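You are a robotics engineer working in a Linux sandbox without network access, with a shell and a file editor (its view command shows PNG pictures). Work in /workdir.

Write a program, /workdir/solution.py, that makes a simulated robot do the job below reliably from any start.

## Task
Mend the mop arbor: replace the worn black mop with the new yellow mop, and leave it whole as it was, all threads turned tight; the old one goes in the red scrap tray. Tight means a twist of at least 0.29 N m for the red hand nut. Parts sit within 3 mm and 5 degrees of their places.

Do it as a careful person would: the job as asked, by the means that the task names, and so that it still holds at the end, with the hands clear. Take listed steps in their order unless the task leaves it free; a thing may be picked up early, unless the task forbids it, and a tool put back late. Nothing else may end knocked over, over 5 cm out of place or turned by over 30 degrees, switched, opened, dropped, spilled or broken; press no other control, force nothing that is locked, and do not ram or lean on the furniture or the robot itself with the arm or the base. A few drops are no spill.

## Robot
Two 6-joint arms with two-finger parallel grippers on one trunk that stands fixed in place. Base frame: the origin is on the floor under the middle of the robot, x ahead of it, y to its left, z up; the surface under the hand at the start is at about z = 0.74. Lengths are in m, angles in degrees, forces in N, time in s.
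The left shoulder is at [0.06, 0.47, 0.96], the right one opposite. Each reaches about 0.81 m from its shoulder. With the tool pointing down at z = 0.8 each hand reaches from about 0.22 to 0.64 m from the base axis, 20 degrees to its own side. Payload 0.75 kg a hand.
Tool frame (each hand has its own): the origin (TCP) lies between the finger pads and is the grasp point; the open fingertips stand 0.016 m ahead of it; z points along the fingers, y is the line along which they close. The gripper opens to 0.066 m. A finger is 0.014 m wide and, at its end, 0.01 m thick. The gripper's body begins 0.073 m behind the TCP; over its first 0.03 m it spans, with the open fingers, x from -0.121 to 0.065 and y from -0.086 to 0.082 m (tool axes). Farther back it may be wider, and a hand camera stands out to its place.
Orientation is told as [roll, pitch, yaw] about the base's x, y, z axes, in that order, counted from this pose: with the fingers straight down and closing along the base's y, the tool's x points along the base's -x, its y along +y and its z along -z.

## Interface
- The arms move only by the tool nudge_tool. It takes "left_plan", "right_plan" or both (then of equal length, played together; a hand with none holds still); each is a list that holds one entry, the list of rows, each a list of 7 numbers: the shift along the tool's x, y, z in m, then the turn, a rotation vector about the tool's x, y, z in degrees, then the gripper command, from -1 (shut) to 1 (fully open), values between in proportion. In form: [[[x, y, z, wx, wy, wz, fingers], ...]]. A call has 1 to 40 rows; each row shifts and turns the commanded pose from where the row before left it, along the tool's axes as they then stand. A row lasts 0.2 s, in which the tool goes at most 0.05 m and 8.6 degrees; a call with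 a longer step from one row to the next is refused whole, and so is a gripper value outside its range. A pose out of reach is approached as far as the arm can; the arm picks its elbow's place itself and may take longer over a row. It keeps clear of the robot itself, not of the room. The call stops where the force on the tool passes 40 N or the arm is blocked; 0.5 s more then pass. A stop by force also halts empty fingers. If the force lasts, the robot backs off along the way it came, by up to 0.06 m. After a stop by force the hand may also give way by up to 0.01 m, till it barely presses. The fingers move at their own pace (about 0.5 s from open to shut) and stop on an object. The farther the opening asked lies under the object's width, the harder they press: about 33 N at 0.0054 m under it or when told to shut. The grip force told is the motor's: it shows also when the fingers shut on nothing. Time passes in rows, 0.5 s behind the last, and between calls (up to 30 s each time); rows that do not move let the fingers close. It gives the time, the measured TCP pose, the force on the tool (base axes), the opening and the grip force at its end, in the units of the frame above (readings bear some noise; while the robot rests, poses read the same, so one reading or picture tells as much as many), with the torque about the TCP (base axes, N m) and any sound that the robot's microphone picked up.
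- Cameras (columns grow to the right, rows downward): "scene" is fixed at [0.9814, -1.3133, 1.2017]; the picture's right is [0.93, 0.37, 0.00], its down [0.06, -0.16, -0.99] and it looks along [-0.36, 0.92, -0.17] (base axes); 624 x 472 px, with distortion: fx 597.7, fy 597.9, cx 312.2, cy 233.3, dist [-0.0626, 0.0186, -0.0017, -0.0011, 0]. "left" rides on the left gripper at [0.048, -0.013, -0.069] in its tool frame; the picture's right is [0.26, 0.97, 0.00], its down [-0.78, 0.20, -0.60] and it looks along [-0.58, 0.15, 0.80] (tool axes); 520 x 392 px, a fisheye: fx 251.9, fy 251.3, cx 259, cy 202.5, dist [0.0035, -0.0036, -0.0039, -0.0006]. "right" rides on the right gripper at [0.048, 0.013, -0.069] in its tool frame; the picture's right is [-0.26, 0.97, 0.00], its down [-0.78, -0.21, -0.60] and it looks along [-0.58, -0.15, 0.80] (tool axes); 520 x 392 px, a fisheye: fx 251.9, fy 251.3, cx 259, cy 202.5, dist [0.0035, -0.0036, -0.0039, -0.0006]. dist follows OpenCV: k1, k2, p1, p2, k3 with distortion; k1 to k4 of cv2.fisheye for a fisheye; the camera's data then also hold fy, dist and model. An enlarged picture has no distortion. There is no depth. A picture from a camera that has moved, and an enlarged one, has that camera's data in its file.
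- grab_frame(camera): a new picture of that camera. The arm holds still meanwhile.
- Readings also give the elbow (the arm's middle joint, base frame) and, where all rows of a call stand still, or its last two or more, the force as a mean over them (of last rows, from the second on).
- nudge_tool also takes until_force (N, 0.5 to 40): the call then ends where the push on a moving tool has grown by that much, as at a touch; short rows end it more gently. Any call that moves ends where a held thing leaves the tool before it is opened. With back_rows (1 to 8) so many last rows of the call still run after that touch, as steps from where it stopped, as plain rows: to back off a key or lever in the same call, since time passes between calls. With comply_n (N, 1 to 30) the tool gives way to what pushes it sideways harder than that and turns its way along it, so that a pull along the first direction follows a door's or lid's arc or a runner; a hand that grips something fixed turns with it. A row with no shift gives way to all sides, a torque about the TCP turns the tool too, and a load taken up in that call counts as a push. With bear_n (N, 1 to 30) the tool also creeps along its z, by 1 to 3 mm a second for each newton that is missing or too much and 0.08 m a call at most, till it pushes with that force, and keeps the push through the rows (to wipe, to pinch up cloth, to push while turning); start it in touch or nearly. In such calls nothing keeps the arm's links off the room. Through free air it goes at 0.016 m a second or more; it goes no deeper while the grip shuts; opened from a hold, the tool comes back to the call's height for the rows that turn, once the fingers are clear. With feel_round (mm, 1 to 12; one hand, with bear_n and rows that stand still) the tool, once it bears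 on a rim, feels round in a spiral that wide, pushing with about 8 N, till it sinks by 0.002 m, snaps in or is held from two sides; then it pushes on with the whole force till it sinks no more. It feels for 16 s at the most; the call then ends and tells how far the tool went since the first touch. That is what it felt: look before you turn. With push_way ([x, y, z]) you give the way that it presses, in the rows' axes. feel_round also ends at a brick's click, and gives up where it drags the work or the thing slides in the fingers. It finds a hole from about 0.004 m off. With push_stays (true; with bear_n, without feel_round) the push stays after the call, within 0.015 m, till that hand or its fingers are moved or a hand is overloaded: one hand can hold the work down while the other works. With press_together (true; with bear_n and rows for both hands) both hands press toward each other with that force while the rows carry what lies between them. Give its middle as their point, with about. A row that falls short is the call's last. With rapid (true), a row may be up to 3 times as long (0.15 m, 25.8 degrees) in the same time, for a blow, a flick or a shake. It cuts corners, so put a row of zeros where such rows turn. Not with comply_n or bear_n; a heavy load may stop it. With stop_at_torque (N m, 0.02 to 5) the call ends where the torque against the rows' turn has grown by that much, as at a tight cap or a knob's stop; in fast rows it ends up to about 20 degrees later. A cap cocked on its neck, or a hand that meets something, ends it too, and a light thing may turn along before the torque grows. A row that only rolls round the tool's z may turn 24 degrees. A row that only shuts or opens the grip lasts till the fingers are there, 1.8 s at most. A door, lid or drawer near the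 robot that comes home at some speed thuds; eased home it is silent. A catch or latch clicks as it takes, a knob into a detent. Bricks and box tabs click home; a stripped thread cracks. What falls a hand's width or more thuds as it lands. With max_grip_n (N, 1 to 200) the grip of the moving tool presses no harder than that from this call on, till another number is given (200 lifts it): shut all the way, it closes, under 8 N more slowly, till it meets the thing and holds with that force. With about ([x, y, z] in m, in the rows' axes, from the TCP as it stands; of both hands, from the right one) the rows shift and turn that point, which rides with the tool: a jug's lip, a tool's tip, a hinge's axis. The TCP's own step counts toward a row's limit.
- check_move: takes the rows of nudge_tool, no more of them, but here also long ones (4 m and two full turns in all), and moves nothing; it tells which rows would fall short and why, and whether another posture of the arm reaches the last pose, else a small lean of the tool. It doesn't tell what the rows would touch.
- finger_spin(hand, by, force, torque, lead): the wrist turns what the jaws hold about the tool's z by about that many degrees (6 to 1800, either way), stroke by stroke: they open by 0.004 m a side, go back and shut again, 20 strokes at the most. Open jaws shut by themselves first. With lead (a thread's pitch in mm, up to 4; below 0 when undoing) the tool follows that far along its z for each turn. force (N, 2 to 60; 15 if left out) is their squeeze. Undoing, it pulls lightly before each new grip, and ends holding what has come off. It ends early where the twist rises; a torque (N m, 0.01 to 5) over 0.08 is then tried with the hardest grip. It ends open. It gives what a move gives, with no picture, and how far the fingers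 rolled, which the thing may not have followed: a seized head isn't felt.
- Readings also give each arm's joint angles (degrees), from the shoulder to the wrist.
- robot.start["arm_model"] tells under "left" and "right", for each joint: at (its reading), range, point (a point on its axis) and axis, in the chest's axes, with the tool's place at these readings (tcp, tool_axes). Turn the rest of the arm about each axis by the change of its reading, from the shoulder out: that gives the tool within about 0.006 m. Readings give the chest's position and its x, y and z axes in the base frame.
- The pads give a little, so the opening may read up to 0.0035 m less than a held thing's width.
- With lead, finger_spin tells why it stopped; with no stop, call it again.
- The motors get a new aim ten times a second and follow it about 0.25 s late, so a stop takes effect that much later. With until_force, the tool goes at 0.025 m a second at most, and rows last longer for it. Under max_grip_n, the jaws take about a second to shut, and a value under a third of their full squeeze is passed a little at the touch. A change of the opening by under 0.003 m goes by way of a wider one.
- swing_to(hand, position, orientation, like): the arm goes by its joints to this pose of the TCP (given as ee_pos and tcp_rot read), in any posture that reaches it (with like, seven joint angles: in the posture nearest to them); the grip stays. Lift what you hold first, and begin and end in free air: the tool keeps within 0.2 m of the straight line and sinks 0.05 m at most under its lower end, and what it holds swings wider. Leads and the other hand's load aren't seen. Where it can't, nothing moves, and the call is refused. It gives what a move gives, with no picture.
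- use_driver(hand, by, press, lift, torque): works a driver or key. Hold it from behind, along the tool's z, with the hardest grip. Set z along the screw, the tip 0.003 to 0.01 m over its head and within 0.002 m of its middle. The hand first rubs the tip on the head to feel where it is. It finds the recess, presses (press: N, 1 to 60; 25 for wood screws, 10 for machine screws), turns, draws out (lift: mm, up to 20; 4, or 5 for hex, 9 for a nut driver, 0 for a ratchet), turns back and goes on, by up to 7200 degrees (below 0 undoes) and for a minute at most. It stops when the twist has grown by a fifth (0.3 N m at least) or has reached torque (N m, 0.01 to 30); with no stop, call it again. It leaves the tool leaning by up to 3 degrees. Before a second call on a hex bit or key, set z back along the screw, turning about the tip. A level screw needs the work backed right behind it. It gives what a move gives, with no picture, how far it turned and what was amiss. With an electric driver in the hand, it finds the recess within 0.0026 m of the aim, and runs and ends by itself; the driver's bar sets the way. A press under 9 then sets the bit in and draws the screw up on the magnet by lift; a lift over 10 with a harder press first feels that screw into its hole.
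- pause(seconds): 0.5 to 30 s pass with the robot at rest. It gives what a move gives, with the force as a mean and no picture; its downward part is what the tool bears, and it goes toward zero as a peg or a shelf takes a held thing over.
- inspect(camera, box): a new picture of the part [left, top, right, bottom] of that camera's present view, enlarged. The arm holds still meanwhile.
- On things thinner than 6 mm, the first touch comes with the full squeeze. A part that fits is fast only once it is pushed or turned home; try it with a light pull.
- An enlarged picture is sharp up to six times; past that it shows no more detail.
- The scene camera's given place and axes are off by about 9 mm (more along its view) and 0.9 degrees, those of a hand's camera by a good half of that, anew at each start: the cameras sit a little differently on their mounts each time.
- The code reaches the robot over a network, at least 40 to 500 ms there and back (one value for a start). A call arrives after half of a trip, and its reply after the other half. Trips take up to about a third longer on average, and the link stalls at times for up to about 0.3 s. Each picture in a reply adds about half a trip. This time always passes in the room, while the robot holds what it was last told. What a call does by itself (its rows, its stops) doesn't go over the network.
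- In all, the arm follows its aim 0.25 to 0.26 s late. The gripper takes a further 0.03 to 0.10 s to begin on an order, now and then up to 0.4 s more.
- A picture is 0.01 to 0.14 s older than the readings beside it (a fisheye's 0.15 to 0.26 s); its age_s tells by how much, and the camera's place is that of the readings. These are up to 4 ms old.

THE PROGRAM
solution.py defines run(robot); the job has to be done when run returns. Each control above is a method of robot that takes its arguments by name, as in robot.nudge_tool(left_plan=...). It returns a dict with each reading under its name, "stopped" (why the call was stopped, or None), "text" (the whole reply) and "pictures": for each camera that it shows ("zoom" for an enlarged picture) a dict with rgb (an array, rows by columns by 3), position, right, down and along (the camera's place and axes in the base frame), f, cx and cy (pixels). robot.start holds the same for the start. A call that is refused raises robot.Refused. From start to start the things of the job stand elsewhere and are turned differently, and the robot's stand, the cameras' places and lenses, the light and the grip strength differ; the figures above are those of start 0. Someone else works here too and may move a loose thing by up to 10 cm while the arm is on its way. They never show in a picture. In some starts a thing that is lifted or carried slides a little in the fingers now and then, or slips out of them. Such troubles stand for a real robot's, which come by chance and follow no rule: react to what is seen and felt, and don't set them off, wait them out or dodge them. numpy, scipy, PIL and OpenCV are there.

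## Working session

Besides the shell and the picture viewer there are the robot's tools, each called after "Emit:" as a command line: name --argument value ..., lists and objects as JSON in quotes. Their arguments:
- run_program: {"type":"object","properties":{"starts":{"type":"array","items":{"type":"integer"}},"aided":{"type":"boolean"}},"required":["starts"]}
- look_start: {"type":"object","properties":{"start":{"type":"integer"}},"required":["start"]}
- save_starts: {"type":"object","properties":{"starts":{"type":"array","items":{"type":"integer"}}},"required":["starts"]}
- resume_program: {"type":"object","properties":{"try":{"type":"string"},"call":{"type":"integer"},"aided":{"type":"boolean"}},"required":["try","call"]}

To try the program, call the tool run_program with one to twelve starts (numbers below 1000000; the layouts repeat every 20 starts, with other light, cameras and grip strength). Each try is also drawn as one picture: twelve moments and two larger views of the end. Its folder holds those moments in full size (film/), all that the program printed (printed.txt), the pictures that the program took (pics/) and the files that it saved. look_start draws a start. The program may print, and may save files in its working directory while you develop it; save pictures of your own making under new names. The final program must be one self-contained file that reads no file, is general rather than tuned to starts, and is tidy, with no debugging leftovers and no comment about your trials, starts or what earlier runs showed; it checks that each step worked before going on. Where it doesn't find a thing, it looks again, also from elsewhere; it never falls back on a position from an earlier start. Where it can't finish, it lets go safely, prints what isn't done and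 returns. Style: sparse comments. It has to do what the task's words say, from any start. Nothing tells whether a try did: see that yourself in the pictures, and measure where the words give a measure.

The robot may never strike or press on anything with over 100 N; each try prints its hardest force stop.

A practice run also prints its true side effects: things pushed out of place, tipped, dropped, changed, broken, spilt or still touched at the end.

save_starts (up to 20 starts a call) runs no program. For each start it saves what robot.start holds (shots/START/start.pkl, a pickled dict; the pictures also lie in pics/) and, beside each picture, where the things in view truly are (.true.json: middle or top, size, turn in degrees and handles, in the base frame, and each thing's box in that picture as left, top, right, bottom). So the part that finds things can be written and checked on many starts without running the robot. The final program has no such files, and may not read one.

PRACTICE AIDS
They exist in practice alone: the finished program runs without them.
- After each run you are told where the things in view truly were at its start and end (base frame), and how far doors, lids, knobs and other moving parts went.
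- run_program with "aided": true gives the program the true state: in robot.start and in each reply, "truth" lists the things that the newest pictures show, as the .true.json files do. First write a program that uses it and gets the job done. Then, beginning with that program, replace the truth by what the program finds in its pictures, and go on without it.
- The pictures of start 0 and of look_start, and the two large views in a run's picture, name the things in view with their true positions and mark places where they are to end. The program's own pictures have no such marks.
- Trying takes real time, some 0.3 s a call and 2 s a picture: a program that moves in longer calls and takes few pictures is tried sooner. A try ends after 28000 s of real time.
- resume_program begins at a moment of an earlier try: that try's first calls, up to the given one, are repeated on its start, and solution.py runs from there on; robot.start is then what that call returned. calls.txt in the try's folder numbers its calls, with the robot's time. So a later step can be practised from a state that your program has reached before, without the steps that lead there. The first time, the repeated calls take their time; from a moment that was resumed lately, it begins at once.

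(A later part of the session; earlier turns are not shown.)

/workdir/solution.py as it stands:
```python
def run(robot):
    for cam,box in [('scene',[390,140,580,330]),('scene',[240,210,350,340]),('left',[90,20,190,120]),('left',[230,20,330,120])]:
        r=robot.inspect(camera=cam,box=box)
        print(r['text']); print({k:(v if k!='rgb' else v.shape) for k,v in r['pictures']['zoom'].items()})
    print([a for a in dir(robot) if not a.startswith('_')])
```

View /workdir/pics/a.png

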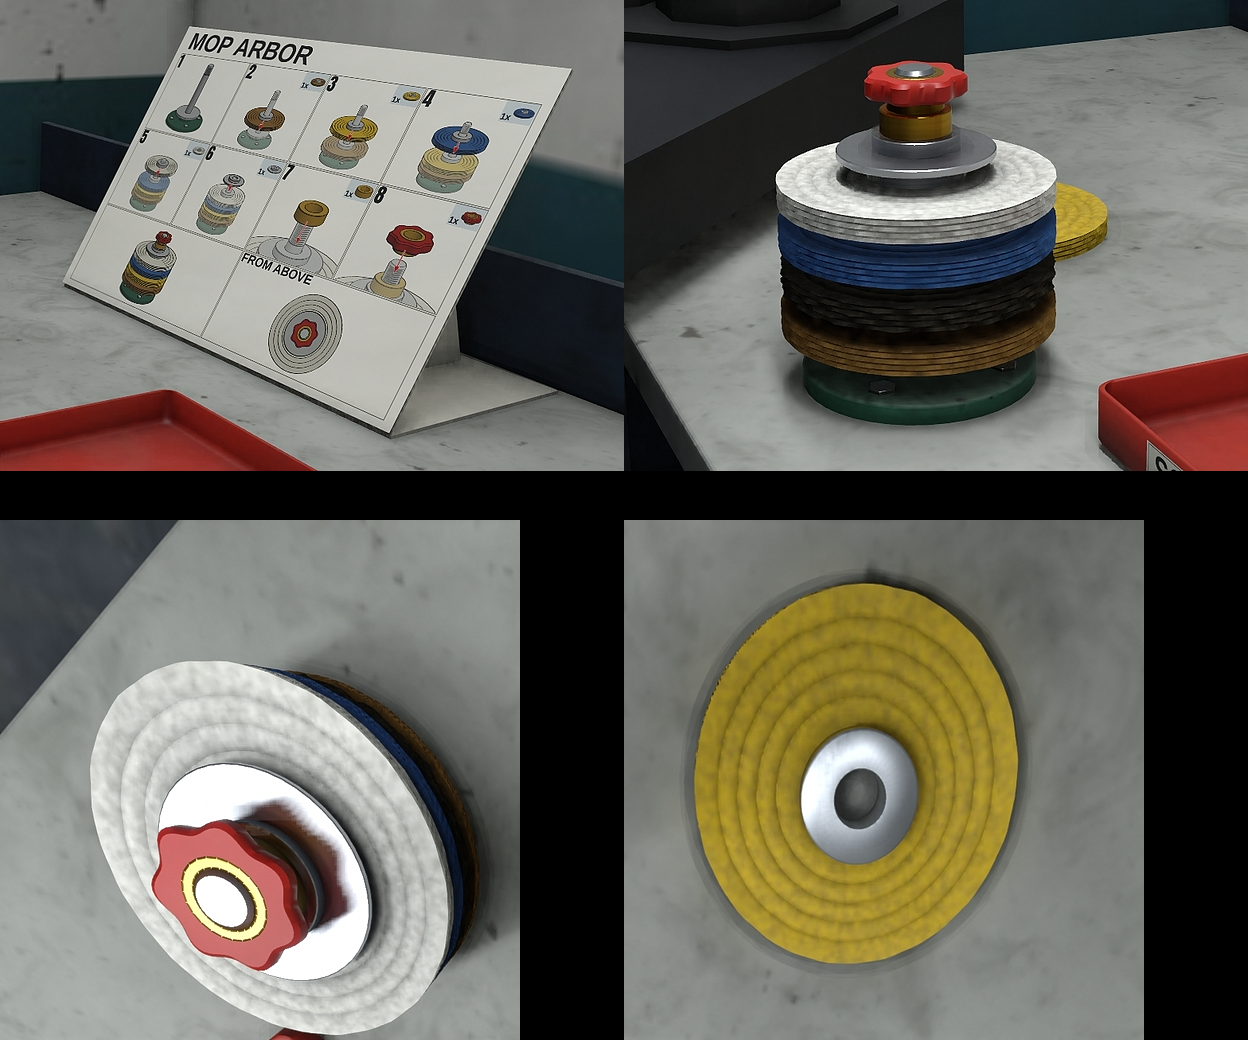

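```bash
mkdir -p /workdir/dev; cd /workdir/dev; cat > lib0.py <<'E'
import numpy as np, cv2, pickle
from scipy.spatial.transform import Rotation as Rot
np.set_printoptions(precision=4, suppress=True, linewidth=160)
R0=np.diag([-1.,1.,-1.])
def rpy(a): return Rot.from_euler('xyz',a,degrees=True).as_matrix()@R0
def torpy(R): return Rot.from_matrix(R@R0).as_euler('xyz',degrees=True)
def rv(R): return Rot.from_matrix(R).as_rotvec()
def rm(v): return Rot.from_rotvec(v).as_matrix()
def ray(pic,uv):
    uv=np.asarray(uv,float).reshape(-1,2)
    K=np.array([[pic['f'],0,pic['cx']],[0,pic.get('fy',pic['f']),pic['cy']],[0,0,1.]])
    if pic.get('model')=='fisheye': n=cv2.fisheye.undistortPoints(uv[:,None],K,np.asarray(pic['dist'],float))[:,0]
    elif 'dist' in pic: n=cv2.undistortPoints(uv[:,None],K,np.asarray(pic['dist'],float))[:,0]
    else: n=(uv-[pic['cx'],pic['cy']])/pic['f']
    d=n[:,:1]*pic['right']+n[:,1:]*pic['down']+pic['along']
    return d/np.linalg.norm(d,axis=1,keepdims=True)
def proj(pic,P):
    P=np.asarray(P,float).reshape(-1,3)-pic['position']
    c=np.stack([P@pic['right'],P@pic['down'],P@pic['along']],1)
    K=np.array([[pic['f'],0,pic['cx']],[0,pic.get('fy',pic['f']),pic['cy']],[0,0,1.]])
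    if pic.get('model')=='fisheye':
        r=np.hypot(c[:,0],c[:,1])+1e-12; t=np.arctan2(r,c[:,2]); k=pic['dist']
        td=t*(1+k[0]*t**2+k[1]*t**4+k[2]*t**6+k[3]*t**8)
        return np.stack([K[0,0]*td*c[:,0]/r+K[0,2],K[1,1]*td*c[:,1]/r+K[1,2]],1)
    if 'dist' in pic: return cv2.projectPoints(c,np.zeros(3),np.zeros(3),K,np.asarray(pic['dist'],float))[0][:,0]
    return c[:,:2]/c[:,2:]*pic['f']+[pic['cx'],pic['cy']]
class Arm:
    def __init__(s,robot,side):
        s.r=robot; s.side=side; s.take(robot.start); s.g=1.0
        s.cp,s.cR=s.p.copy(),s.R.copy()
    def take(s,o):
        s.o=o; s.p=np.array(o[s.side+'_ee_pos']); s.R=rpy(o[s.side+'_tcp_rot']); s.F=np.array(o[s.side+'_force']); s.gap=o[s.side+'_finger_gap']; s.q=np.array(o[s.side+'_joint angles'])
        return o
    def rows(s,rows,**k):
        return s.take(s.r.nudge_tool(**{s.side+'_plan':[[list(map(float,r)) for r in rows]]},**k))
    def plan(s,p0,Ra,p,R,step=0.03,turn=6.,n=1):
        d=np.array(p)-p0; w=rv(Ra.T@R)
        n=int(max(n,np.ceil(np.linalg.norm(d)/step),np.ceil(np.degrees(np.linalg.norm(w))/turn)))
        return [list((Ra@rm(w*i/n)).T@d/n)+list(np.degrees(w/n))+[s.g] for i in range(n)]
    def go(s,p,R,step=0.03,turn=6.,n=1,**k):
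        rows=s.plan(s.cp,s.cR,p,R,step,turn,n)
        for i in range(0,len(rows),40): o=s.rows(rows[i:i+40],**k)
        s.cp,s.cR=np.array(p,float),R.copy()
        return o
    def show(s,t=''):
        print(t,'t',s.o['time'],'p',s.p,'err',(s.p-s.cp)*1000,'rerr',np.degrees(rv(s.R@s.cR.T)).round(1),'F',s.F,'M',s.o[s.side+'_moment'],'gap',s.gap,'q',s.q,s.o['stopped'])
def zoom(robot,pic,cam,P,half):
    u=proj(pic,P)[0]; h,w=pic['rgb'].shape[:2]
    u=np.clip(u,half,[w-half,h-half])
    return robot.inspect(camera=cam,box=[int(u[0]-half),int(u[1]-half),int(u[0]+half),int(u[1]+half)])
E
cat > e1.py <<'E'
def run(robot):
    L=Arm(robot,'left'); Rr=Arm(robot,'right')
    for i in range(3):
        o=L.rows([[0,0,0,0,0,0,1]]*2); L.show('zero')
    print(o['text'], o['pictures'].keys(), o.keys())
    # right arm back to look at the arbor
    Rr.go([0.36,-0.12,0.88],rpy([0,-45,90]));Rr.show('R')
    A=np.array([0.347,0.126,0.9])
    L.go(A+[0,0,0.08],rpy([0,0,-50])); L.show('above')
    for i in range(3):
        o=L.rows([[0,0,0,0,0,0,1]]*2); L.show('zero')
    for d in [[0.001,0,0]]*4+[[-0.001,0,0]]*6+[[0,0,0.001]]*5+[[0,0,-0.001]]*7:
        L.go(L.cp+d,L.cR); L.show(str(d))
    p=robot.grab_frame(camera='right')['pictures']['right']
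    zoom(robot,p,'right',L.p+[0,0,0.04],100)
    zoom(robot,p,'right',A+[0,0,-0.02],40)
    p=robot.grab_frame(camera='scene')['pictures']['scene']
    zoom(robot,p,'scene',L.p+[0,0,0.06],70)
    zoom(robot,p,'scene',A+[0,0,-0.02],35)
    p=robot.grab_frame(camera='left')['pictures']['left']
    zoom(robot,p,'left',A,100)
E
cat lib0.py e1.py > ../solution.py
cat > mont.py <<'E'
import sys,cv2,numpy as np,os
out,cols,w=sys.argv[1],int(sys.argv[2]),int(sys.argv[3]); fs=sys.argv[4:]
ims=[]
for f in fs:
    i=cv2.imread(f); s=w/max(i.shape[:2]); i=cv2.resize(i,None,fx=s,fy=s,interpolation=cv2.INTER_AREA if s<1 else cv2.INTER_CUBIC)
    cv2.putText(i,os.path.basename(f)[:-4],(3,14),0,0.45,(0,255,255),1); ims.append(i)
h=max(i.shape[0] for i in ims)
ims=[cv2.copyMakeBorder(i,0,h-i.shape[0],0,w-i.shape[1],0) for i in ims]
while len(ims)%cols: ims.append(np.zeros_like(ims[0]))
cv2.imwrite(out,np.vstack([np.hstack(ims[i:i+cols]) for i in range(0,len(ims),cols)]))
E
```

```text
(no output)
```

Emit:
run_program --starts '[8]' --aided true

```text
start 8: the program ran to its end; ended at 34 s after 38 calls; force stops 0; side effects: none; picture: runs/003_start8/film.png
truly, at the start (base frame, m): brown arbor mop middle [0.347, 0.126, 0.781], turned -45.0 degrees; new yellow mop middle [0.304, 0.347, 0.751], turned 31.0 degrees; blue arbor mop middle [0.347, 0.126, 0.825], turned -45.0 degrees; white arbor mop middle [0.347, 0.126, 0.847], turned -45.0 degrees; steel clamp flange middle [0.347, 0.126, 0.864], turned -45.0 degrees; brass collar middle [0.347, 0.126, 0.876], turned -45.0 degrees; red hand nut middle [0.347, 0.126, 0.891], turned -45.0 degrees; worn black mop middle [0.347, 0.126, 0.803], turned -45.0 degrees; red scrap tray top [0.587, 0.084, 0.744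], turned -45.0 degrees; red scrap tray middle [0.587, 0.084, 0.755], turned -45.0 degrees
truly, at the end (base frame, m): brown arbor mop middle [0.347, 0.126, 0.781], turned -45.0 degrees; new yellow mop middle [0.304, 0.347, 0.751], turned 31.0 degrees; blue arbor mop middle [0.347, 0.126, 0.825], turned -45.0 degrees; white arbor mop middle [0.347, 0.126, 0.847], turned -45.0 degrees; steel clamp flange middle [0.347, 0.126, 0.864], turned -45.0 degrees; brass collar middle [0.347, 0.126, 0.876], turned -45.0 degrees; red hand nut middle [0.347, 0.126, 0.891], turned -45.0 degrees; worn black mop middle [0.347, 0.126, 0.803], turned -45.0 degrees; red scrap tray top [0.587, 0.084, 0.744], turned -45.0 degrees; red scrap tray middle [0.587, 0.084, 0.755], turned -45.0 degrees
9] M [-0.05, -0.05, -0.11] gap 0.0659 q [50.  18.9  0.  79.9 -0.3 81.5  0. ] None
[-0.001, 0, 0] t 21.7 p [0.3489 0.1268 0.9786] err [ 3.9  0.8 -1.4] rerr [ 0.4 -0.  -0. ] F [ 5.4 -5.7  2. ] M [0.06, 0.05, -0.13] gap 0.0659 q [50.  18.9  0.  80.  -0.3 81.5  0. ] None
[0, 0, 0.001] t 22.6 p [0.3487 0.1269 0.9785] err [ 3.7  0.9 -2.5] rerr [ 0.5  0.  -0. ] F [ 3.4 -2.6  1.4] M [-0.06, -0.03, -0.11] gap 0.0659 q [50.1 18.9  0.  80.  -0.3 81.5  0. ] None
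[0, 0, 0.001] t 23.4 p [0.3483 0.1273 0.9785] err [ 3.3  1.3 -3.5] rerr [ 0.6  0.1 -0. ] F [ 1.2 -0.5 -0.9] M [-0.08, -0.06, -0.08] gap 0.0659 q [50.1 18.9  0.  80.  -0.3 81.7  0. ] None
[0, 0, 0.001] t 24.3 p [0.3478 0.1276 0.9786] err [ 2.8  1.6 -4.4] rerr [ 0.7  0.2 -0. ] F [ 3.  -1.4 -0.1] M [-0.07, -0.06, -0.12] gap 0.0659 q [50.1 18.9  0.  80.  -0.3 81.8  0. ] None
[0, 0, 0.001] t 25.2 p [0.3474 0.1282 0.9785] err [ 2.4  2.2 -5.5] rerr [ 0.9  0.3 -0. ] F [-1.   2.4 -3.2] M [-0.07, -0.04, -0.11] gap 0.0659 q [50.1 18.8  0.  80.  -0.3 82.   0.1] None
[0, 0, 0.001] t 26.0 p [0.3468 0.1287 0.9788] err [ 1.8  2.7 -6.2] rerr [ 1.   0.5 -0. ] F [-2.1  4.5 -3.6] M [-0.05, -0.05, -0.06] gap 0.0659 q [50.1 18.8  0.  80.  -0.3 82.3  0.1] None
[0, 0, -0.001] t 26.9 p [0.347  0.1285 0.9789] err [ 2.   2.5 -5.1] rerr [ 1.   0.4 -0. ] F [ 1.   1.  -2.2] M [0.09, 0.05, -0.07] gap 0.0659 q [50.1 18.8  0.  80.  -0.3 82.3  0.1] None
[0, 0, -0.001] t 27.8 p [0.3472 0.1281 0.9791] err [ 2.2  2.1 -3.9] rerr [ 0.9  0.3 -0. ] F [ 2.2  1.1 -1.5] M [0.08, 0.07, -0.1] gap 0.0659 q [50.1 18.8  0.  80.  -0.3 82.1  0.1] None
[0, 0, -0.001] t 28.6 p [0.3474 0.1277 0.9792] err [ 2.4  1.7 -2.8] rerr [ 0.7  0.2 -0. ] F [-0.1  1.5 -0.7] M [0.07, 0.07, -0.07] gap 0.0659 q [50.1 18.8  0.  80.  -0.3 82.   0.1] None
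[0, 0, -0.001] t 29.5 p [0.348  0.127  0.9791] err [ 3.   1.  -1.9] rerr [ 0.6  0.1 -0. ] F [ 4.3 -3.1  1.8] M [0.1, 0.06, -0.08] gap 0.0659 q [50.1 18.8  0.  80.  -0.3 81.7  0.1] None
[0, 0, -0.001] t 30.4 p [0.3483 0.1265 0.979 ] err [ 3.3  0.5 -1. ] rerr [ 0.4 -0.  -0. ] F [ 5.1 -4.8  2.3] M [0.06, 0.09, -0.08] gap 0.0659 q [50.1 18.8  0.  80.  -0.3 81.6  0.1] None
[0, 0, -0.001] t 31.2 p [0.3485 0.1262 0.979 ] err [3.5 0.2 0. ] rerr [ 0.3 -0.1 -0. ] F [ 3.2 -3.2  2.8] M [0.07, 0.08, -0.07] gap 0.0659 q [50.1 18.8  0.  80.  -0.3 81.4  0.1] None
[0, 0, -0.001] t 32.1 p [0.348  0.1263 0.9775] err [ 3.   0.3 -0.5] rerr [ 0.3 -0.1 -0. ] F [ 5.3 -6.1  2.9] M [0.09, 0.07, -0.07] gap 0.0659 q [50.1 18.8  0.  80.3 -0.3 81.2  0.1] None
```

```bash
cd /workdir; head -42 runs/003_start8/printed.txt | cut -c1-220; ls runs/003_start8/pics/*.png | tail -12;  python3 dev/mont.py pics/a.png 3 520 $(ls runs/003_start8/pics/*.png | tail -8)
```

```text
zero t 1.0 p [0.3092 0.283  1.1306] err [ 0.2 -0.3  0. ] rerr [-0.1 -0.1  0. ] F [ 0.4 -2.1  0.6] M [0.11, 0.02, 0.01] gap 0.0659 q [ 36.9  -7.    0.   84.4   0.  103.7  36.8] None
zero t 2.1 p [0.3092 0.283  1.1306] err [ 0.2 -0.3  0. ] rerr [-0.1 -0.1  0. ] F [ 0.5 -0.4  1.8] M [0.13, 0.02, 0.03] gap 0.0659 q [ 36.9  -7.    0.   84.5   0.  103.6  36.8] None
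zero t 3.2 p [0.3092 0.283  1.1305] err [ 0.2 -0.3 -0.1] rerr [-0.1 -0.1  0. ] F [ 1.4 -0.4  1.9] M [0.1, 0.04, 0.05] gap 0.0659 q [ 36.9  -7.    0.   84.5   0.  103.6  36.8] None
time: 3.2
left_ee_pos: [0.3092, 0.283, 1.1305]
left_tcp_rot: [0.6, 0.8, 0.0]
left_force: [1.4, -0.4, 1.9]
left_mean force: [0.74, -0.81, 1.25]
left_moment: [0.1, 0.04, 0.05]
left_finger_gap: 0.0659
left_grip_force: 0.0
left_joint angles: [36.9, -7.0, 0.0, 84.5, 0.0, 103.6, 36.8]
left_elbow: [0.0783, 0.4611, 1.2635]
right_ee_pos: [0.286, -0.0285, 1.0541]
right_tcp_rot: [-1.1, 0.7, 0.5]
right_force: [-3.5, -5.3, -3.2]
right_mean force: [-3.07, -5.93, -2.98]
right_moment: [0.1, -0.09, 0.01]
right_finger_gap: 0.0658
right_grip_force: 0.0
right_joint angles: [62.8, 31.9, 0.0, 44.5, 0.2, 105.0, 62.4]
right_elbow: [0.1544, -0.282, 1.1833]
left joints allow a turn about the tool's z of: [210.0, -130.0]
chest position: [0.0001, 0.0001, 0.96]
chest axes: [[1.0, 0.0, 0.0], [0.0, 1.0, 0.0], [0.0, 0.0, 1.0]] dict_keys([]) dict_keys(['stopped', 'text', 'time', 'left_ee_pos', 'left_tcp_rot', 'left_force', 'left_mean force', 'left_moment', 'left_finger_gap', 'left_
R t 7.2 p [ 0.3602 -0.1171  0.886 ] err [0.2 2.9 6. ] rerr [ 0.9 -0.4 -0.1] F [-1.2  0.2  3.3] M [-0.07, 0.01, -0.03] gap 0.0658 q [  35.    17.1    0.   115.8   68.8   38.8 -108.4] None
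above t 9.7 p [0.3467 0.13   0.9794] err [-0.3  4.  -0.6] rerr [0.8 0.3 0.6] F [-6.3  7.9 -2.8] M [0.08, 0.05, 0.12] gap 0.0659 q [50.  18.4  0.  80.6 -0.3 81.9  0.6] None
zero t 10.7 p [0.3473 0.1293 0.9785] err [ 0.3  3.3 -1.5] rerr [0.8 0.3 0.6] F [-6.4  8.3 -2.8] M [0.1, 0.06, 0.09] gap 0.0659 q [50.  18.6  0.  80.5 -0.3 81.8  0.5] None
zero t 11.8 p [0.3474 0.1291 0.9786] err [ 0.4  3.1 -1.4] rerr [0.7 0.2 0.6] F [-6.6  9.6 -2.7] M [0.08, 0.04, 0.1] gap 0.0659 q [50.  18.6  0.  80.4 -0.3 81.8  0.5] None
zero t 12.9 p [0.3475 0.1289 0.9787] err [ 0.5  2.9 -1.3] rerr [0.7 0.2 0.5] F [-7.3  7.7 -1.7] M [0.03, -0.03, 0.12] gap 0.0659 q [50.  18.6  0.  80.4 -0.3 81.8  0.5] None
[0.001, 0, 0] t 13.8 p [0.3483 0.1279 0.9787] err [ 0.3  1.9 -1.3] rerr [0.7 0.2 0.4] F [-7.7  9.5 -2.2] M [-0.02, -0.05, 0.09] gap 0.0659 q [50.  18.8  0.  80.  -0.3 81.8  0.4] None
[0.001, 0, 0] t 14.8 p [0.3485 0.1277 0.9788] err [-0.5  1.7 -1.2] rerr [0.7 0.2 0.3] F [-5.5  5.9 -1.8] M [0.07, 0.05, 0.11] gap 0.0659 q [50.  18.8  0.  80.  -0.3 81.8  0.3] None
[0.001, 0, 0] t 15.6 p [0.3486 0.1276 0.9789] err [-1.4  1.6 -1.1] rerr [0.7 0.2 0.2] F [-4.9  5.7 -1.6] M [0.07, 0.1, 0.07] gap 0.0659 q [50.  18.8  0.  80.  -0.3 81.8  0.1] None
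[0.001, 0, 0] t 16.5 p [0.3487 0.1275 0.9789] err [-2.3  1.5 -1.1] rerr [ 0.6  0.1 -0. ] F [-7.5  7.1 -2.5] M [-0.02, -0.01, 0.1] gap 0.0659 q [50.  18.8  0.  80.  -0.3 81.8  0. ] None
[-0.001, 0, 0] t 17.4 p [0.3488 0.1274 0.979 ] err [-1.2  1.4 -1. ] rerr [ 0.6  0.1 -0. ] F [-6.6  7.6 -2.4] M [0.02, 0.02, 0.09] gap 0.0659 q [50.  18.9  0.  79.9 -0.3 81.8  0. ] None
[-0.001, 0, 0] t 18.3 p [0.3487 0.1273 0.9793] err [-0.3  1.3 -0.7] rerr [ 0.6  0.1 -0. ] F [-3.6  3.  -0.6] M [0.03, 0.05, 0.05] gap 0.0659 q [50.  18.9  0.  79.9 -0.3 81.8  0. ] None
[-0.001, 0, 0] t 19.1 p [0.3491 0.1268 0.9793] err [ 1.1  0.8 -0.7] rerr [ 0.4 -0.  -0. ] F [0.6 0.5 0.4] M [0.09, 0.09, -0.02] gap 0.0659 q [50.  18.9  0.  79.9 -0.3 81.6  0. ] None
[-0.001, 0, 0] t 20.0 p [0.3494 0.1268 0.9791] err [ 2.4  0.8 -0.9] rerr [ 0.4 -0.  -0. ] F [ 2.3 -1.3  0.7] M [0.08, 0.05, -0.04] gap 0.0659 q [50.  18.9  0.  79.9 -0.3 81.5  0. ] None
[-0.001, 0, 0] t 20.8 p [0.3494 0.1267 0.979 ] err [ 3.4  0.7 -1. ] rerr [ 0.4 -0.  -0. ] F [ 1.9 -0.9  0.9] M [-0.05, -0.05, -0.11] gap 0.0659 q [50.  18.9  0.  79.9 -0.3 81.5  0. ] None
[-0.001, 0, 0] t 21.7 p [0.3489 0.1268 0.9786] err [ 3.9  0.8 -1.4] rerr [ 0.4 -0.  -0. ] F [ 5.4 -5.7  2. ] M [0.06, 0.05, -0.13] gap 0.0659 q [50.  18.9  0.  80.  -0.3 81.5  0. ] None
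[0, 0, 0.001] t 22.6 p [0.3487 0.1269 0.9785] err [ 3.7  0.9 -2.5] rerr [ 0.5  0.  -0. ] F [ 3.4 -2.6  1.4] M [-0.06, -0.03, -0.11] gap 0.0659 q [50.1 18.9  0.  80.  -0.3 81.5  0. ] None
[0, 0, 0.001] t 23.4 p [0.3483 0.1273 0.9785] err [ 3.3  1.3 -3.5] rerr [ 0.6  0.1 -0. ] F [ 1.2 -0.5 -0.9] M [-0.08, -0.06, -0.08] gap 0.0659 q [50.1 18.9  0.  80.  -0.3 81.7  0. ] None
runs/003_start8/pics/000_left.png
runs/003_start8/pics/000_right.png
runs/003_start8/pics/000_scene.png
runs/003_start8/pics/036_right.png
runs/003_start8/pics/037_zoom.png
runs/003_start8/pics/038_zoom.png
runs/003_start8/pics/039_scene.png
runs/003_start8/pics/040_zoom.png
runs/003_start8/pics/041_zoom.png
runs/003_start8/pics/042_left.png
runs/003_start8/pics/043_zoom.png
```

View /workdir/pics/a.png

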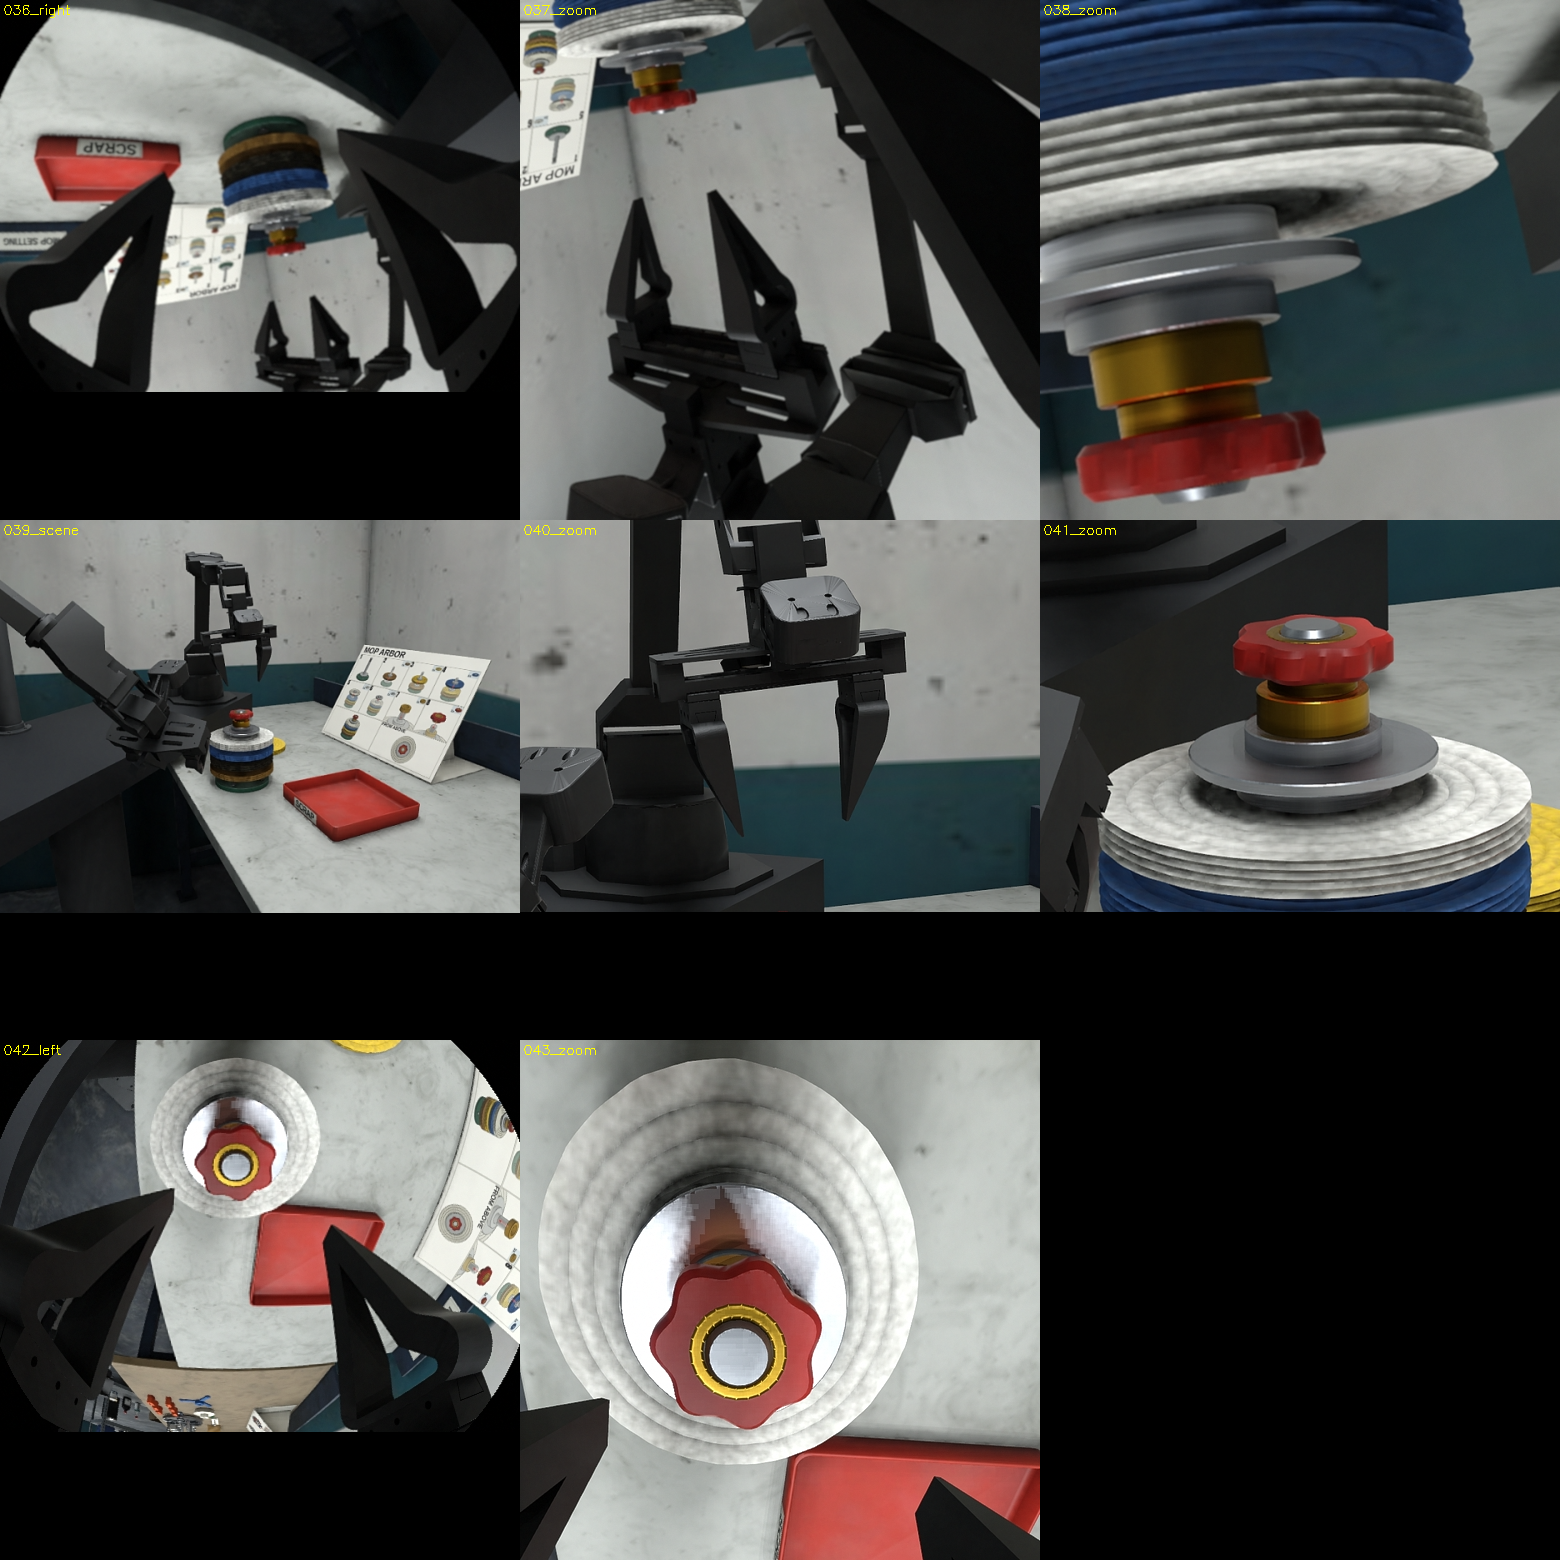

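```bash
cd /workdir/dev; cat > boxfit.py <<'E'
from lib0 import *
import json,itertools
from scipy.optimize import least_squares
def corners(t):
    s=np.array(t['size'])/2
    return np.array(t['centre'])+(np.array(list(itertools.product([-1,1],repeat=3)))*s)@rm([0,0,np.radians(t['yaw'])]).T
def moved(pic,x):
    R=rm(x[3:6]); p=dict(pic); p['position']=np.array(pic['position'])+x[:3]
    for k in ['right','down','along']: p[k]=R@np.array(pic[k])
    return p
def fit(pic,things,W=520,H=392):
    things=[t for t in things if 'box' in t and 'centre' in t and t['name']!='leaflet']
    def res(x):
        p=moved(pic,x); r=[]
        for t in things:
            u=proj(p,corners(t)); b=np.r_[u.min(0),u.max(0)]; B=np.array(t['box'],float)
            ok=np.array([B[0]>0,B[1]>0,B[2]<W-1,B[3]<H-1])
            r+=list((b-B)[ok])
        return np.array(r)
    s=least_squares(res,np.zeros(6),loss='soft_l1',x_scale=0.01)
    return s.x,res(s.x)
if __name__=='__main__':
  for s in range(20):
    d=pickle.load(open(f'../shots/{s}/start.pkl','rb'))
    for c in ['left']:
        x,r=fit(d['pictures'][c],json.load(open(f'../shots/{s}/pics/000_{c}.true.json'))['things'])
        p=d['pictures'][c]; R=rpy(d[c+'_tcp_rot'])
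        print(s,c,(x[:3]*1000).round(1),np.degrees(x[3:]).round(1),len(r),r.std().round(2),'f',p['f'],'mount',(R.T@(p['position']-d[c+'_ee_pos'])).round(4),(R.T@p['along']).round(2),d[c+'_ee_pos'])
E
python3 boxfit.py
```

```text
0 left [  7.6 113.1  50.4] [-12.1   4.1  -0.4] 32 15.87 f 251.9 mount [ 0.0482 -0.0127 -0.0695] [-0.58  0.15  0.8 ] [0.3285, 0.2602, 1.1227]
1 left [-35.7 208.9  17.2] [-24.9  -1.6  -1.5] 32 12.9 f 251.9 mount [ 0.0478 -0.0129 -0.0699] [-0.58  0.15  0.8 ] [0.2711, 0.2289, 1.1496]
2 left [ 19.9 213.6  -5.4] [-28.2   6.   -0.1] 34 16.21 f 251.9 mount [ 0.048  -0.0126 -0.0695] [-0.58  0.15  0.8 ] [0.388, 0.2863, 1.0797]
3 left [-61.4 142.1  15.2] [-15.8  -8.5  -1.3] 25 14.0 f 251.9 mount [ 0.0478 -0.0125 -0.0698] [-0.58  0.15  0.8 ] [0.4045, 0.3887, 1.0801]
4 left [-54.   83.6 -34.7] [-10.9  -8.7   1.5] 27 8.81 f 251.9 mount [ 0.048  -0.0123 -0.0696] [-0.58  0.15  0.8 ] [0.3555, 0.433, 1.1288]
5 left [-16.4  43.2  -0.8] [-4.9 -4.4  2.4] 29 23.97 f 251.9 mount [ 0.0473 -0.0127 -0.0694] [-0.58  0.15  0.8 ] [0.3916, 0.2783, 1.0557]
6 left [-108.3   -6.9   21.8] [  0.1 -12.4  10.8] 31 16.65 f 251.9 mount [ 0.0481 -0.0128 -0.0694] [-0.58  0.15  0.8 ] [0.3809, 0.3384, 1.0559]
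7 left [-14.1 116.1  31.5] [-12.9   2.5   0.6] 36 10.18 f 251.9 mount [ 0.0479 -0.0126 -0.0695] [-0.58  0.15  0.8 ] [0.2969, 0.2952, 1.117]
8 left [-34.  104.2  16.1] [-8.  -4.2  0.4] 36 10.23 f 251.9 mount [ 0.0479 -0.0123 -0.07  ] [-0.58  0.15  0.8 ] [0.309, 0.2833, 1.1306]
9 left [-193.7  225.   -64.7] [-24.4 -23.1   2.9] 28 10.24 f 251.9 mount [ 0.0475 -0.013  -0.0695] [-0.58  0.15  0.8 ] [0.3088, 0.2832, 1.1695]
10 left [-56.1  95.4  25.4] [-7.4 -4.2  5.2] 36 10.83 f 251.9 mount [ 0.0483 -0.0126 -0.0697] [-0.58  0.15  0.8 ] [0.3047, 0.2878, 1.1356]
11 left [-44.4  14.5  -4.3] [ 1.4 -8.6  1.1] 23 7.7 f 251.9 mount [ 0.0478 -0.0124 -0.0694] [-0.58  0.15  0.8 ] [0.365, 0.4647, 1.0977]
12 left [-176.   239.4  -57.8] [-26.8 -24.3  -5.1] 28 10.64 f 251.9 mount [ 0.048  -0.0127 -0.0695] [-0.58  0.15  0.8 ] [0.2866, 0.2095, 1.1224]
13 left [-243.3  233.9  -78.9] [-32.4 -27.1   3.1] 28 11.34 f 251.9 mount [ 0.0478 -0.0127 -0.0694] [-0.58  0.15  0.8 ] [0.3076, 0.2848, 1.1435]
14 left [-327.8  170.5 -122.3] [-24.4 -49.2  -0.4] 28 13.14 f 251.9 mount [ 0.0482 -0.0126 -0.0696] [-0.58  0.15  0.8 ] [0.292, 0.2013, 1.0991]
15 left [-38.6 156.   72.4] [-15.1  -3.6  -0.4] 32 14.5 f 251.9 mount [ 0.0495 -0.013  -0.0683] [-0.58  0.15  0.8 ] [0.2799, 0.2185, 1.1476]
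16 left [-84.  -15.7  -0.8] [  5.9 -14.9   4.4] 31 10.99 f 251.9 mount [ 0.0476 -0.0129 -0.0694] [-0.58  0.15  0.8 ] [0.3783, 0.3473, 1.0852]
17 left [-52.3 124.1  73.6] [-14.1  -5.8   0.9] 32 16.58 f 251.9 mount [ 0.0473 -0.0128 -0.0696] [-0.58  0.15  0.8 ] [0.2893, 0.2054, 1.1268]
18 left [-129.5   36.3   29.1] [-4.1 -9.2 11.2] 36 9.52 f 251.9 mount [ 0.0477 -0.0123 -0.0693] [-0.58  0.15  0.8 ] [0.3362, 0.4001, 1.1565]
19 left [-33.4 138.2  62.3] [-12.1  -1.4  -5.6] 32 14.4 f 251.9 mount [ 0.048  -0.013  -0.0695] [-0.58  0.15  0.8 ] [0.2775, 0.2216, 1.1385]
```

```bash
cd /workdir/dev; cat > e2.py <<'E'
def pose(p,yaw,tilt,side=0):
    return np.array(p,float), rm([0,0,np.radians(yaw)])@rm([0,-np.radians(tilt),0])@rm([np.radians(side),0,0])@R0
def run(robot):
    L=Arm(robot,'left'); Rr=Arm(robot,'right')
    Rr.go([0.30,-0.27,1.05],rpy([0,0,30]))
    T={t['name']:t for t in robot.start['truth'] if 'centre' in t}
    A=np.array(T['red hand nut']['centre']); Y=np.array(T['new yellow mop']['centre']); A[2]=0; Y[2]=0; M=(A+Y)/2
    rng=np.random.default_rng(1); log=[]
    def shot():
        o=L.rows([[0,0,0,0,0,0,L.g]]*2)
        o=robot.grab_frame(camera='left'); L.take(o); o=dict(o); o['cmd']=(L.cp,L.cR); log.append(o); L.show()
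    z=np.array([0,0,1.])
    for g in [1,0.5,0,-0.5,-1,1]:
        L.g=g; L.rows([[0,0,0,0,0,0,g]]*4); shot()
    for p,yaw,tilt,side in [(M+1.05*z,0,0,0),(M+1.05*z,-45,0,0),(M+1.05*z,30,0,0),(M+1.0*z,0,-15,0),(M+0.96*z,0,0,0),(M+0.96*z,20,-20,10),
        (A+1.05*z,-50,0,0),(A+1.05*z,0,0,0),(A+1.05*z,50,0,0),(A+1.05*z,100,0,0),(A+0.98*z,100,0,0),(A+0.98*z,50,0,0),(A+0.98*z,0,0,0),(A+0.95*z,0,0,0),(A+0.95*z,-50,0,0),(A+0.95*z,-100,0,0),
        (A+0.95*z,-50,15,0),(A+0.95*z,-50,-15,0),(A+1.0*z,-50,-25,0),(M+1.0*z,-50,0,0),(Y+1.0*z,-50,0,0),(Y+0.9*z,-50,0,0),(Y+0.9*z,-90,0,0),(Y+0.85*z,-130,0,0),(Y+0.85*z,-90,0,0),(Y+0.85*z,-40,0,0),(Y+0.85*z,0,15,0),(Y+0.95*z,0,15,0),
        ([0.45,0.3,0.98],20,-10,0),([0.45,0.3,0.9],40,-10,0),([0.47,0.24,0.88],50,0,0),([0.47,0.24,1.0],-20,0,0),([0.52,0.12,1.0],-30,0,0),([0.55,0.1,0.92],-30,10,0),([0.5,0.1,1.05],-30,-10,0),([0.35,0.3,1.15],0,0,0)]:
        L.go(*pose(p,yaw,tilt,side)); shot()
    pickle.dump((robot.start,log),open('log.pkl','wb'))
E
cat lib0.py e2.py > ../solution.py
```

```text
(no output)
```

Emit:
run_program --starts '[8,0,3]' --aided true

```text
start 8: the program crashed; ended at 5 s after 4 calls; force stops 0; side effects: none; picture: runs/004_start8/film.png
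truly, at the start (base frame, m): brown arbor mop middle [0.347, 0.126, 0.781], turned -45.0 degrees; new yellow mop middle [0.304, 0.347, 0.751], turned 31.0 degrees; blue arbor mop middle [0.347, 0.126, 0.825], turned -45.0 degrees; white arbor mop middle [0.347, 0.126, 0.847], turned -45.0 degrees; steel clamp flange middle [0.347, 0.126, 0.864], turned -45.0 degrees; brass collar middle [0.347, 0.126, 0.876], turned -45.0 degrees; red hand nut middle [0.347, 0.126, 0.891], turned -45.0 degrees; worn black mop middle [0.347, 0.126, 0.803], turned -45.0 degrees; red scrap tray top [0.587, 0.084, 0.744], turned -45.0 degrees; red scrap tray middle [0.587, 0.084, 0.755], turned -45.0 degrees
truly, at the end (base frame, m): brown arbor mop middle [0.347, 0.126, 0.781], turned -45.0 degrees; new yellow mop middle [0.304, 0.347, 0.751], turned 31.0 degrees; blue arbor mop middle [0.347, 0.126, 0.825], turned -45.0 degrees; white arbor mop middle [0.347, 0.126, 0.847], turned -45.0 degrees; steel clamp flange middle [0.347, 0.126, 0.864], turned -45.0 degrees; brass collar middle [0.347, 0.126, 0.876], turned -45.0 degrees; red hand nut middle [0.347, 0.126, 0.891], turned -45.0 degrees; worn black mop middle [0.347, 0.126, 0.803], turned -45.0 degrees; red scrap tray top [0.587, 0.084, 0.744], turned -45.0 degrees
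Traceback (most recent call last):
  File "solution.py", line 64, in run
    L.g=g; L.rows([[0,0,0,0,0,0,g]]*4); shot()
                                        ~~~~^^
  File "solution.py", line 61, in shot
    o=robot.grab_frame(camera='left'); L.take(o); o=dict(o); o['cmd']=(L.cp,L.cR); log.append(o); L.show()
                                       ~~~~~~^^^
  File "solution.py", line 32, in take
    s.o=o; s.p=np.array(o[s.side+'_ee_pos']); s.R=rpy(o[s.side+'_tcp_rot']); s.F=np.array(o[s.side+'_force']); s.gap=o[s.side+'_finger_gap']; s.q=np.array(o[s.side+'_joint angles'])
                        ~^^^^^^^^^^^^^^^^^^
KeyError: 'left_ee_pos'

start 0: the program crashed; ended at 6 s after 4 calls; force stops 0; side effects: none; picture: runs/004_start0/film.png
truly, at the start (base frame, m): brown arbor mop middle [0.347, 0.126, 0.781], turned -45.0 degrees; new yellow mop middle [0.302, 0.445, 0.751], turned -168.0 degrees; blue arbor mop middle [0.347, 0.126, 0.825], turned -45.0 degrees; white arbor mop middle [0.347, 0.126, 0.847], turned -45.0 degrees; steel clamp flange middle [0.347, 0.126, 0.864], turned -45.0 degrees; brass collar middle [0.347, 0.126, 0.876], turned -45.0 degrees; red hand nut middle [0.347, 0.126, 0.891], turned -45.0 degrees; worn black mop middle [0.347, 0.126, 0.803], turned -45.0 degrees; red scrap tray top [0.587, 0.084, 0.744], turned -45.0 degrees; red scrap tray middle [0.587, 0.084, 0.755], turned -45.0 degrees
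truly, at the end (base frame, m): brown arbor mop middle [0.347, 0.126, 0.781], turned -45.0 degrees; new yellow mop middle [0.302, 0.445, 0.751], turned -168.0 degrees; blue arbor mop middle [0.347, 0.126, 0.825], turned -45.0 degrees; white arbor mop middle [0.347, 0.126, 0.847], turned -45.0 degrees; steel clamp flange middle [0.347, 0.126, 0.864], turned -45.0 degrees; brass collar middle [0.347, 0.126, 0.876], turned -45.0 degrees; red hand nut middle [0.347, 0.126, 0.891], turned -45.0 degrees; worn black mop middle [0.347, 0.126, 0.803], turned -45.0 degrees; red scrap tray top [0.587, 0.084, 0.744], turned -45.0 degrees
Traceback (most recent call last):
  File "solution.py", line 64, in run
    L.g=g; L.rows([[0,0,0,0,0,0,g]]*4); shot()
                                        ~~~~^^
  File "solution.py", line 61, in shot
    o=robot.grab_frame(camera='left'); L.take(o); o=dict(o); o['cmd']=(L.cp,L.cR); log.append(o); L.show()
                                       ~~~~~~^^^
  File "solution.py", line 32, in take
    s.o=o; s.p=np.array(o[s.side+'_ee_pos']); s.R=rpy(o[s.side+'_tcp_rot']); s.F=np.array(o[s.side+'_force']); s.gap=o[s.side+'_finger_gap']; s.q=np.array(o[s.side+'_joint angles'])
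                        ~^^^^^^^^^^^^^^^^^^
KeyError: 'left_ee_pos'

start 3: the program crashed; ended at 5 s after 4 calls; force stops 0; side effects: none; picture: runs/004_start3/film.png
truly, at the start (base frame, m): brown arbor mop middle [0.347, 0.176, 0.781], turned -45.0 degrees; new yellow mop middle [0.316, 0.401, 0.751], turned 146.0 degrees; blue arbor mop middle [0.347, 0.176, 0.825], turned -45.0 degrees; white arbor mop middle [0.347, 0.176, 0.847], turned -45.0 degrees; steel clamp flange middle [0.347, 0.176, 0.864], turned -45.0 degrees; brass collar middle [0.347, 0.176, 0.876], turned -45.0 degrees; red hand nut middle [0.347, 0.176, 0.891], turned -45.0 degrees; worn black mop middle [0.347, 0.176, 0.803], turned -45.0 degrees; red scrap tray top [0.587, 0.134, 0.744], turned -45.0 degrees; leaflet middle [0.667, 0.497, 0.873], turned -45.0 degrees
truly, at the end (base frame, m): brown arbor mop middle [0.347, 0.176, 0.781], turned -45.0 degrees; new yellow mop middle [0.316, 0.401, 0.751], turned 146.0 degrees; blue arbor mop middle [0.347, 0.176, 0.825], turned -45.0 degrees; white arbor mop middle [0.347, 0.176, 0.847], turned -45.0 degrees; steel clamp flange middle [0.347, 0.176, 0.864], turned -45.0 degrees; brass collar middle [0.347, 0.176, 0.876], turned -45.0 degrees; red hand nut middle [0.347, 0.176, 0.891], turned -45.0 degrees; worn black mop middle [0.347, 0.176, 0.803], turned -45.0 degrees; red scrap tray top [0.587, 0.134, 0.744], turned -45.0 degrees; leaflet middle [0.667, 0.497, 0.873], turned -45.0 degrees
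Traceback (most recent call last):
  File "solution.py", line 64, in run
    L.g=g; L.rows([[0,0,0,0,0,0,g]]*4); shot()
                                        ~~~~^^
  File "solution.py", line 61, in shot
    o=robot.grab_frame(camera='left'); L.take(o); o=dict(o); o['cmd']=(L.cp,L.cR); log.append(o); L.show()
                                       ~~~~~~^^^
  File "solution.py", line 32, in take
    s.o=o; s.p=np.array(o[s.side+'_ee_pos']); s.R=rpy(o[s.side+'_tcp_rot']); s.F=np.array(o[s.side+'_force']); s.gap=o[s.side+'_finger_gap']; s.q=np.array(o[s.side+'_joint angles'])
                        ~^^^^^^^^^^^^^^^^^^
KeyError: 'left_ee_pos'
```

```bash
cd /workdir; ls runs runs/004_start8; cut -c1-170 runs/004_start8/printed.txt | tail -37 | head -20; python3 dev/mont.py pics/a.png 7 270 runs/004_start8/pics/0[0-9][0-9]_left.png
```

```text
runs:
002_start8
003_start8
004_start0
004_start3
004_start8

runs/004_start8:
calls.txt
film
film.png
pics
printed.txt
solution.py
Traceback (most recent call last):
  File "solution.py", line 64, in run
    L.g=g; L.rows([[0,0,0,0,0,0,g]]*4); shot()
                                        ~~~~^^
  File "solution.py", line 61, in shot
    o=robot.grab_frame(camera='left'); L.take(o); o=dict(o); o['cmd']=(L.cp,L.cR); log.append(o); L.show()
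                                       ~~~~~~^^^
  File "solution.py", line 32, in take
    s.o=o; s.p=np.array(o[s.side+'_ee_pos']); s.R=rpy(o[s.side+'_tcp_rot']); s.F=np.array(o[s.side+'_force']); s.gap=o[s.side+'_finger_gap']; s.q=np.array(o[s.side+'_join
                        ~^^^^^^^^^^^^^^^^^^
KeyError: 'left_ee_pos'
```

```bash
cd /workdir/dev; sed -i "s/o=robot.grab_frame(camera='left'); L.take(o); o=dict(o);/o=dict(o); o['pictures']=robot.grab_frame(camera='left')['pictures'];/" e2.py; cat lib0.py e2.py > ../solution.py
```

```text
(no output)
```

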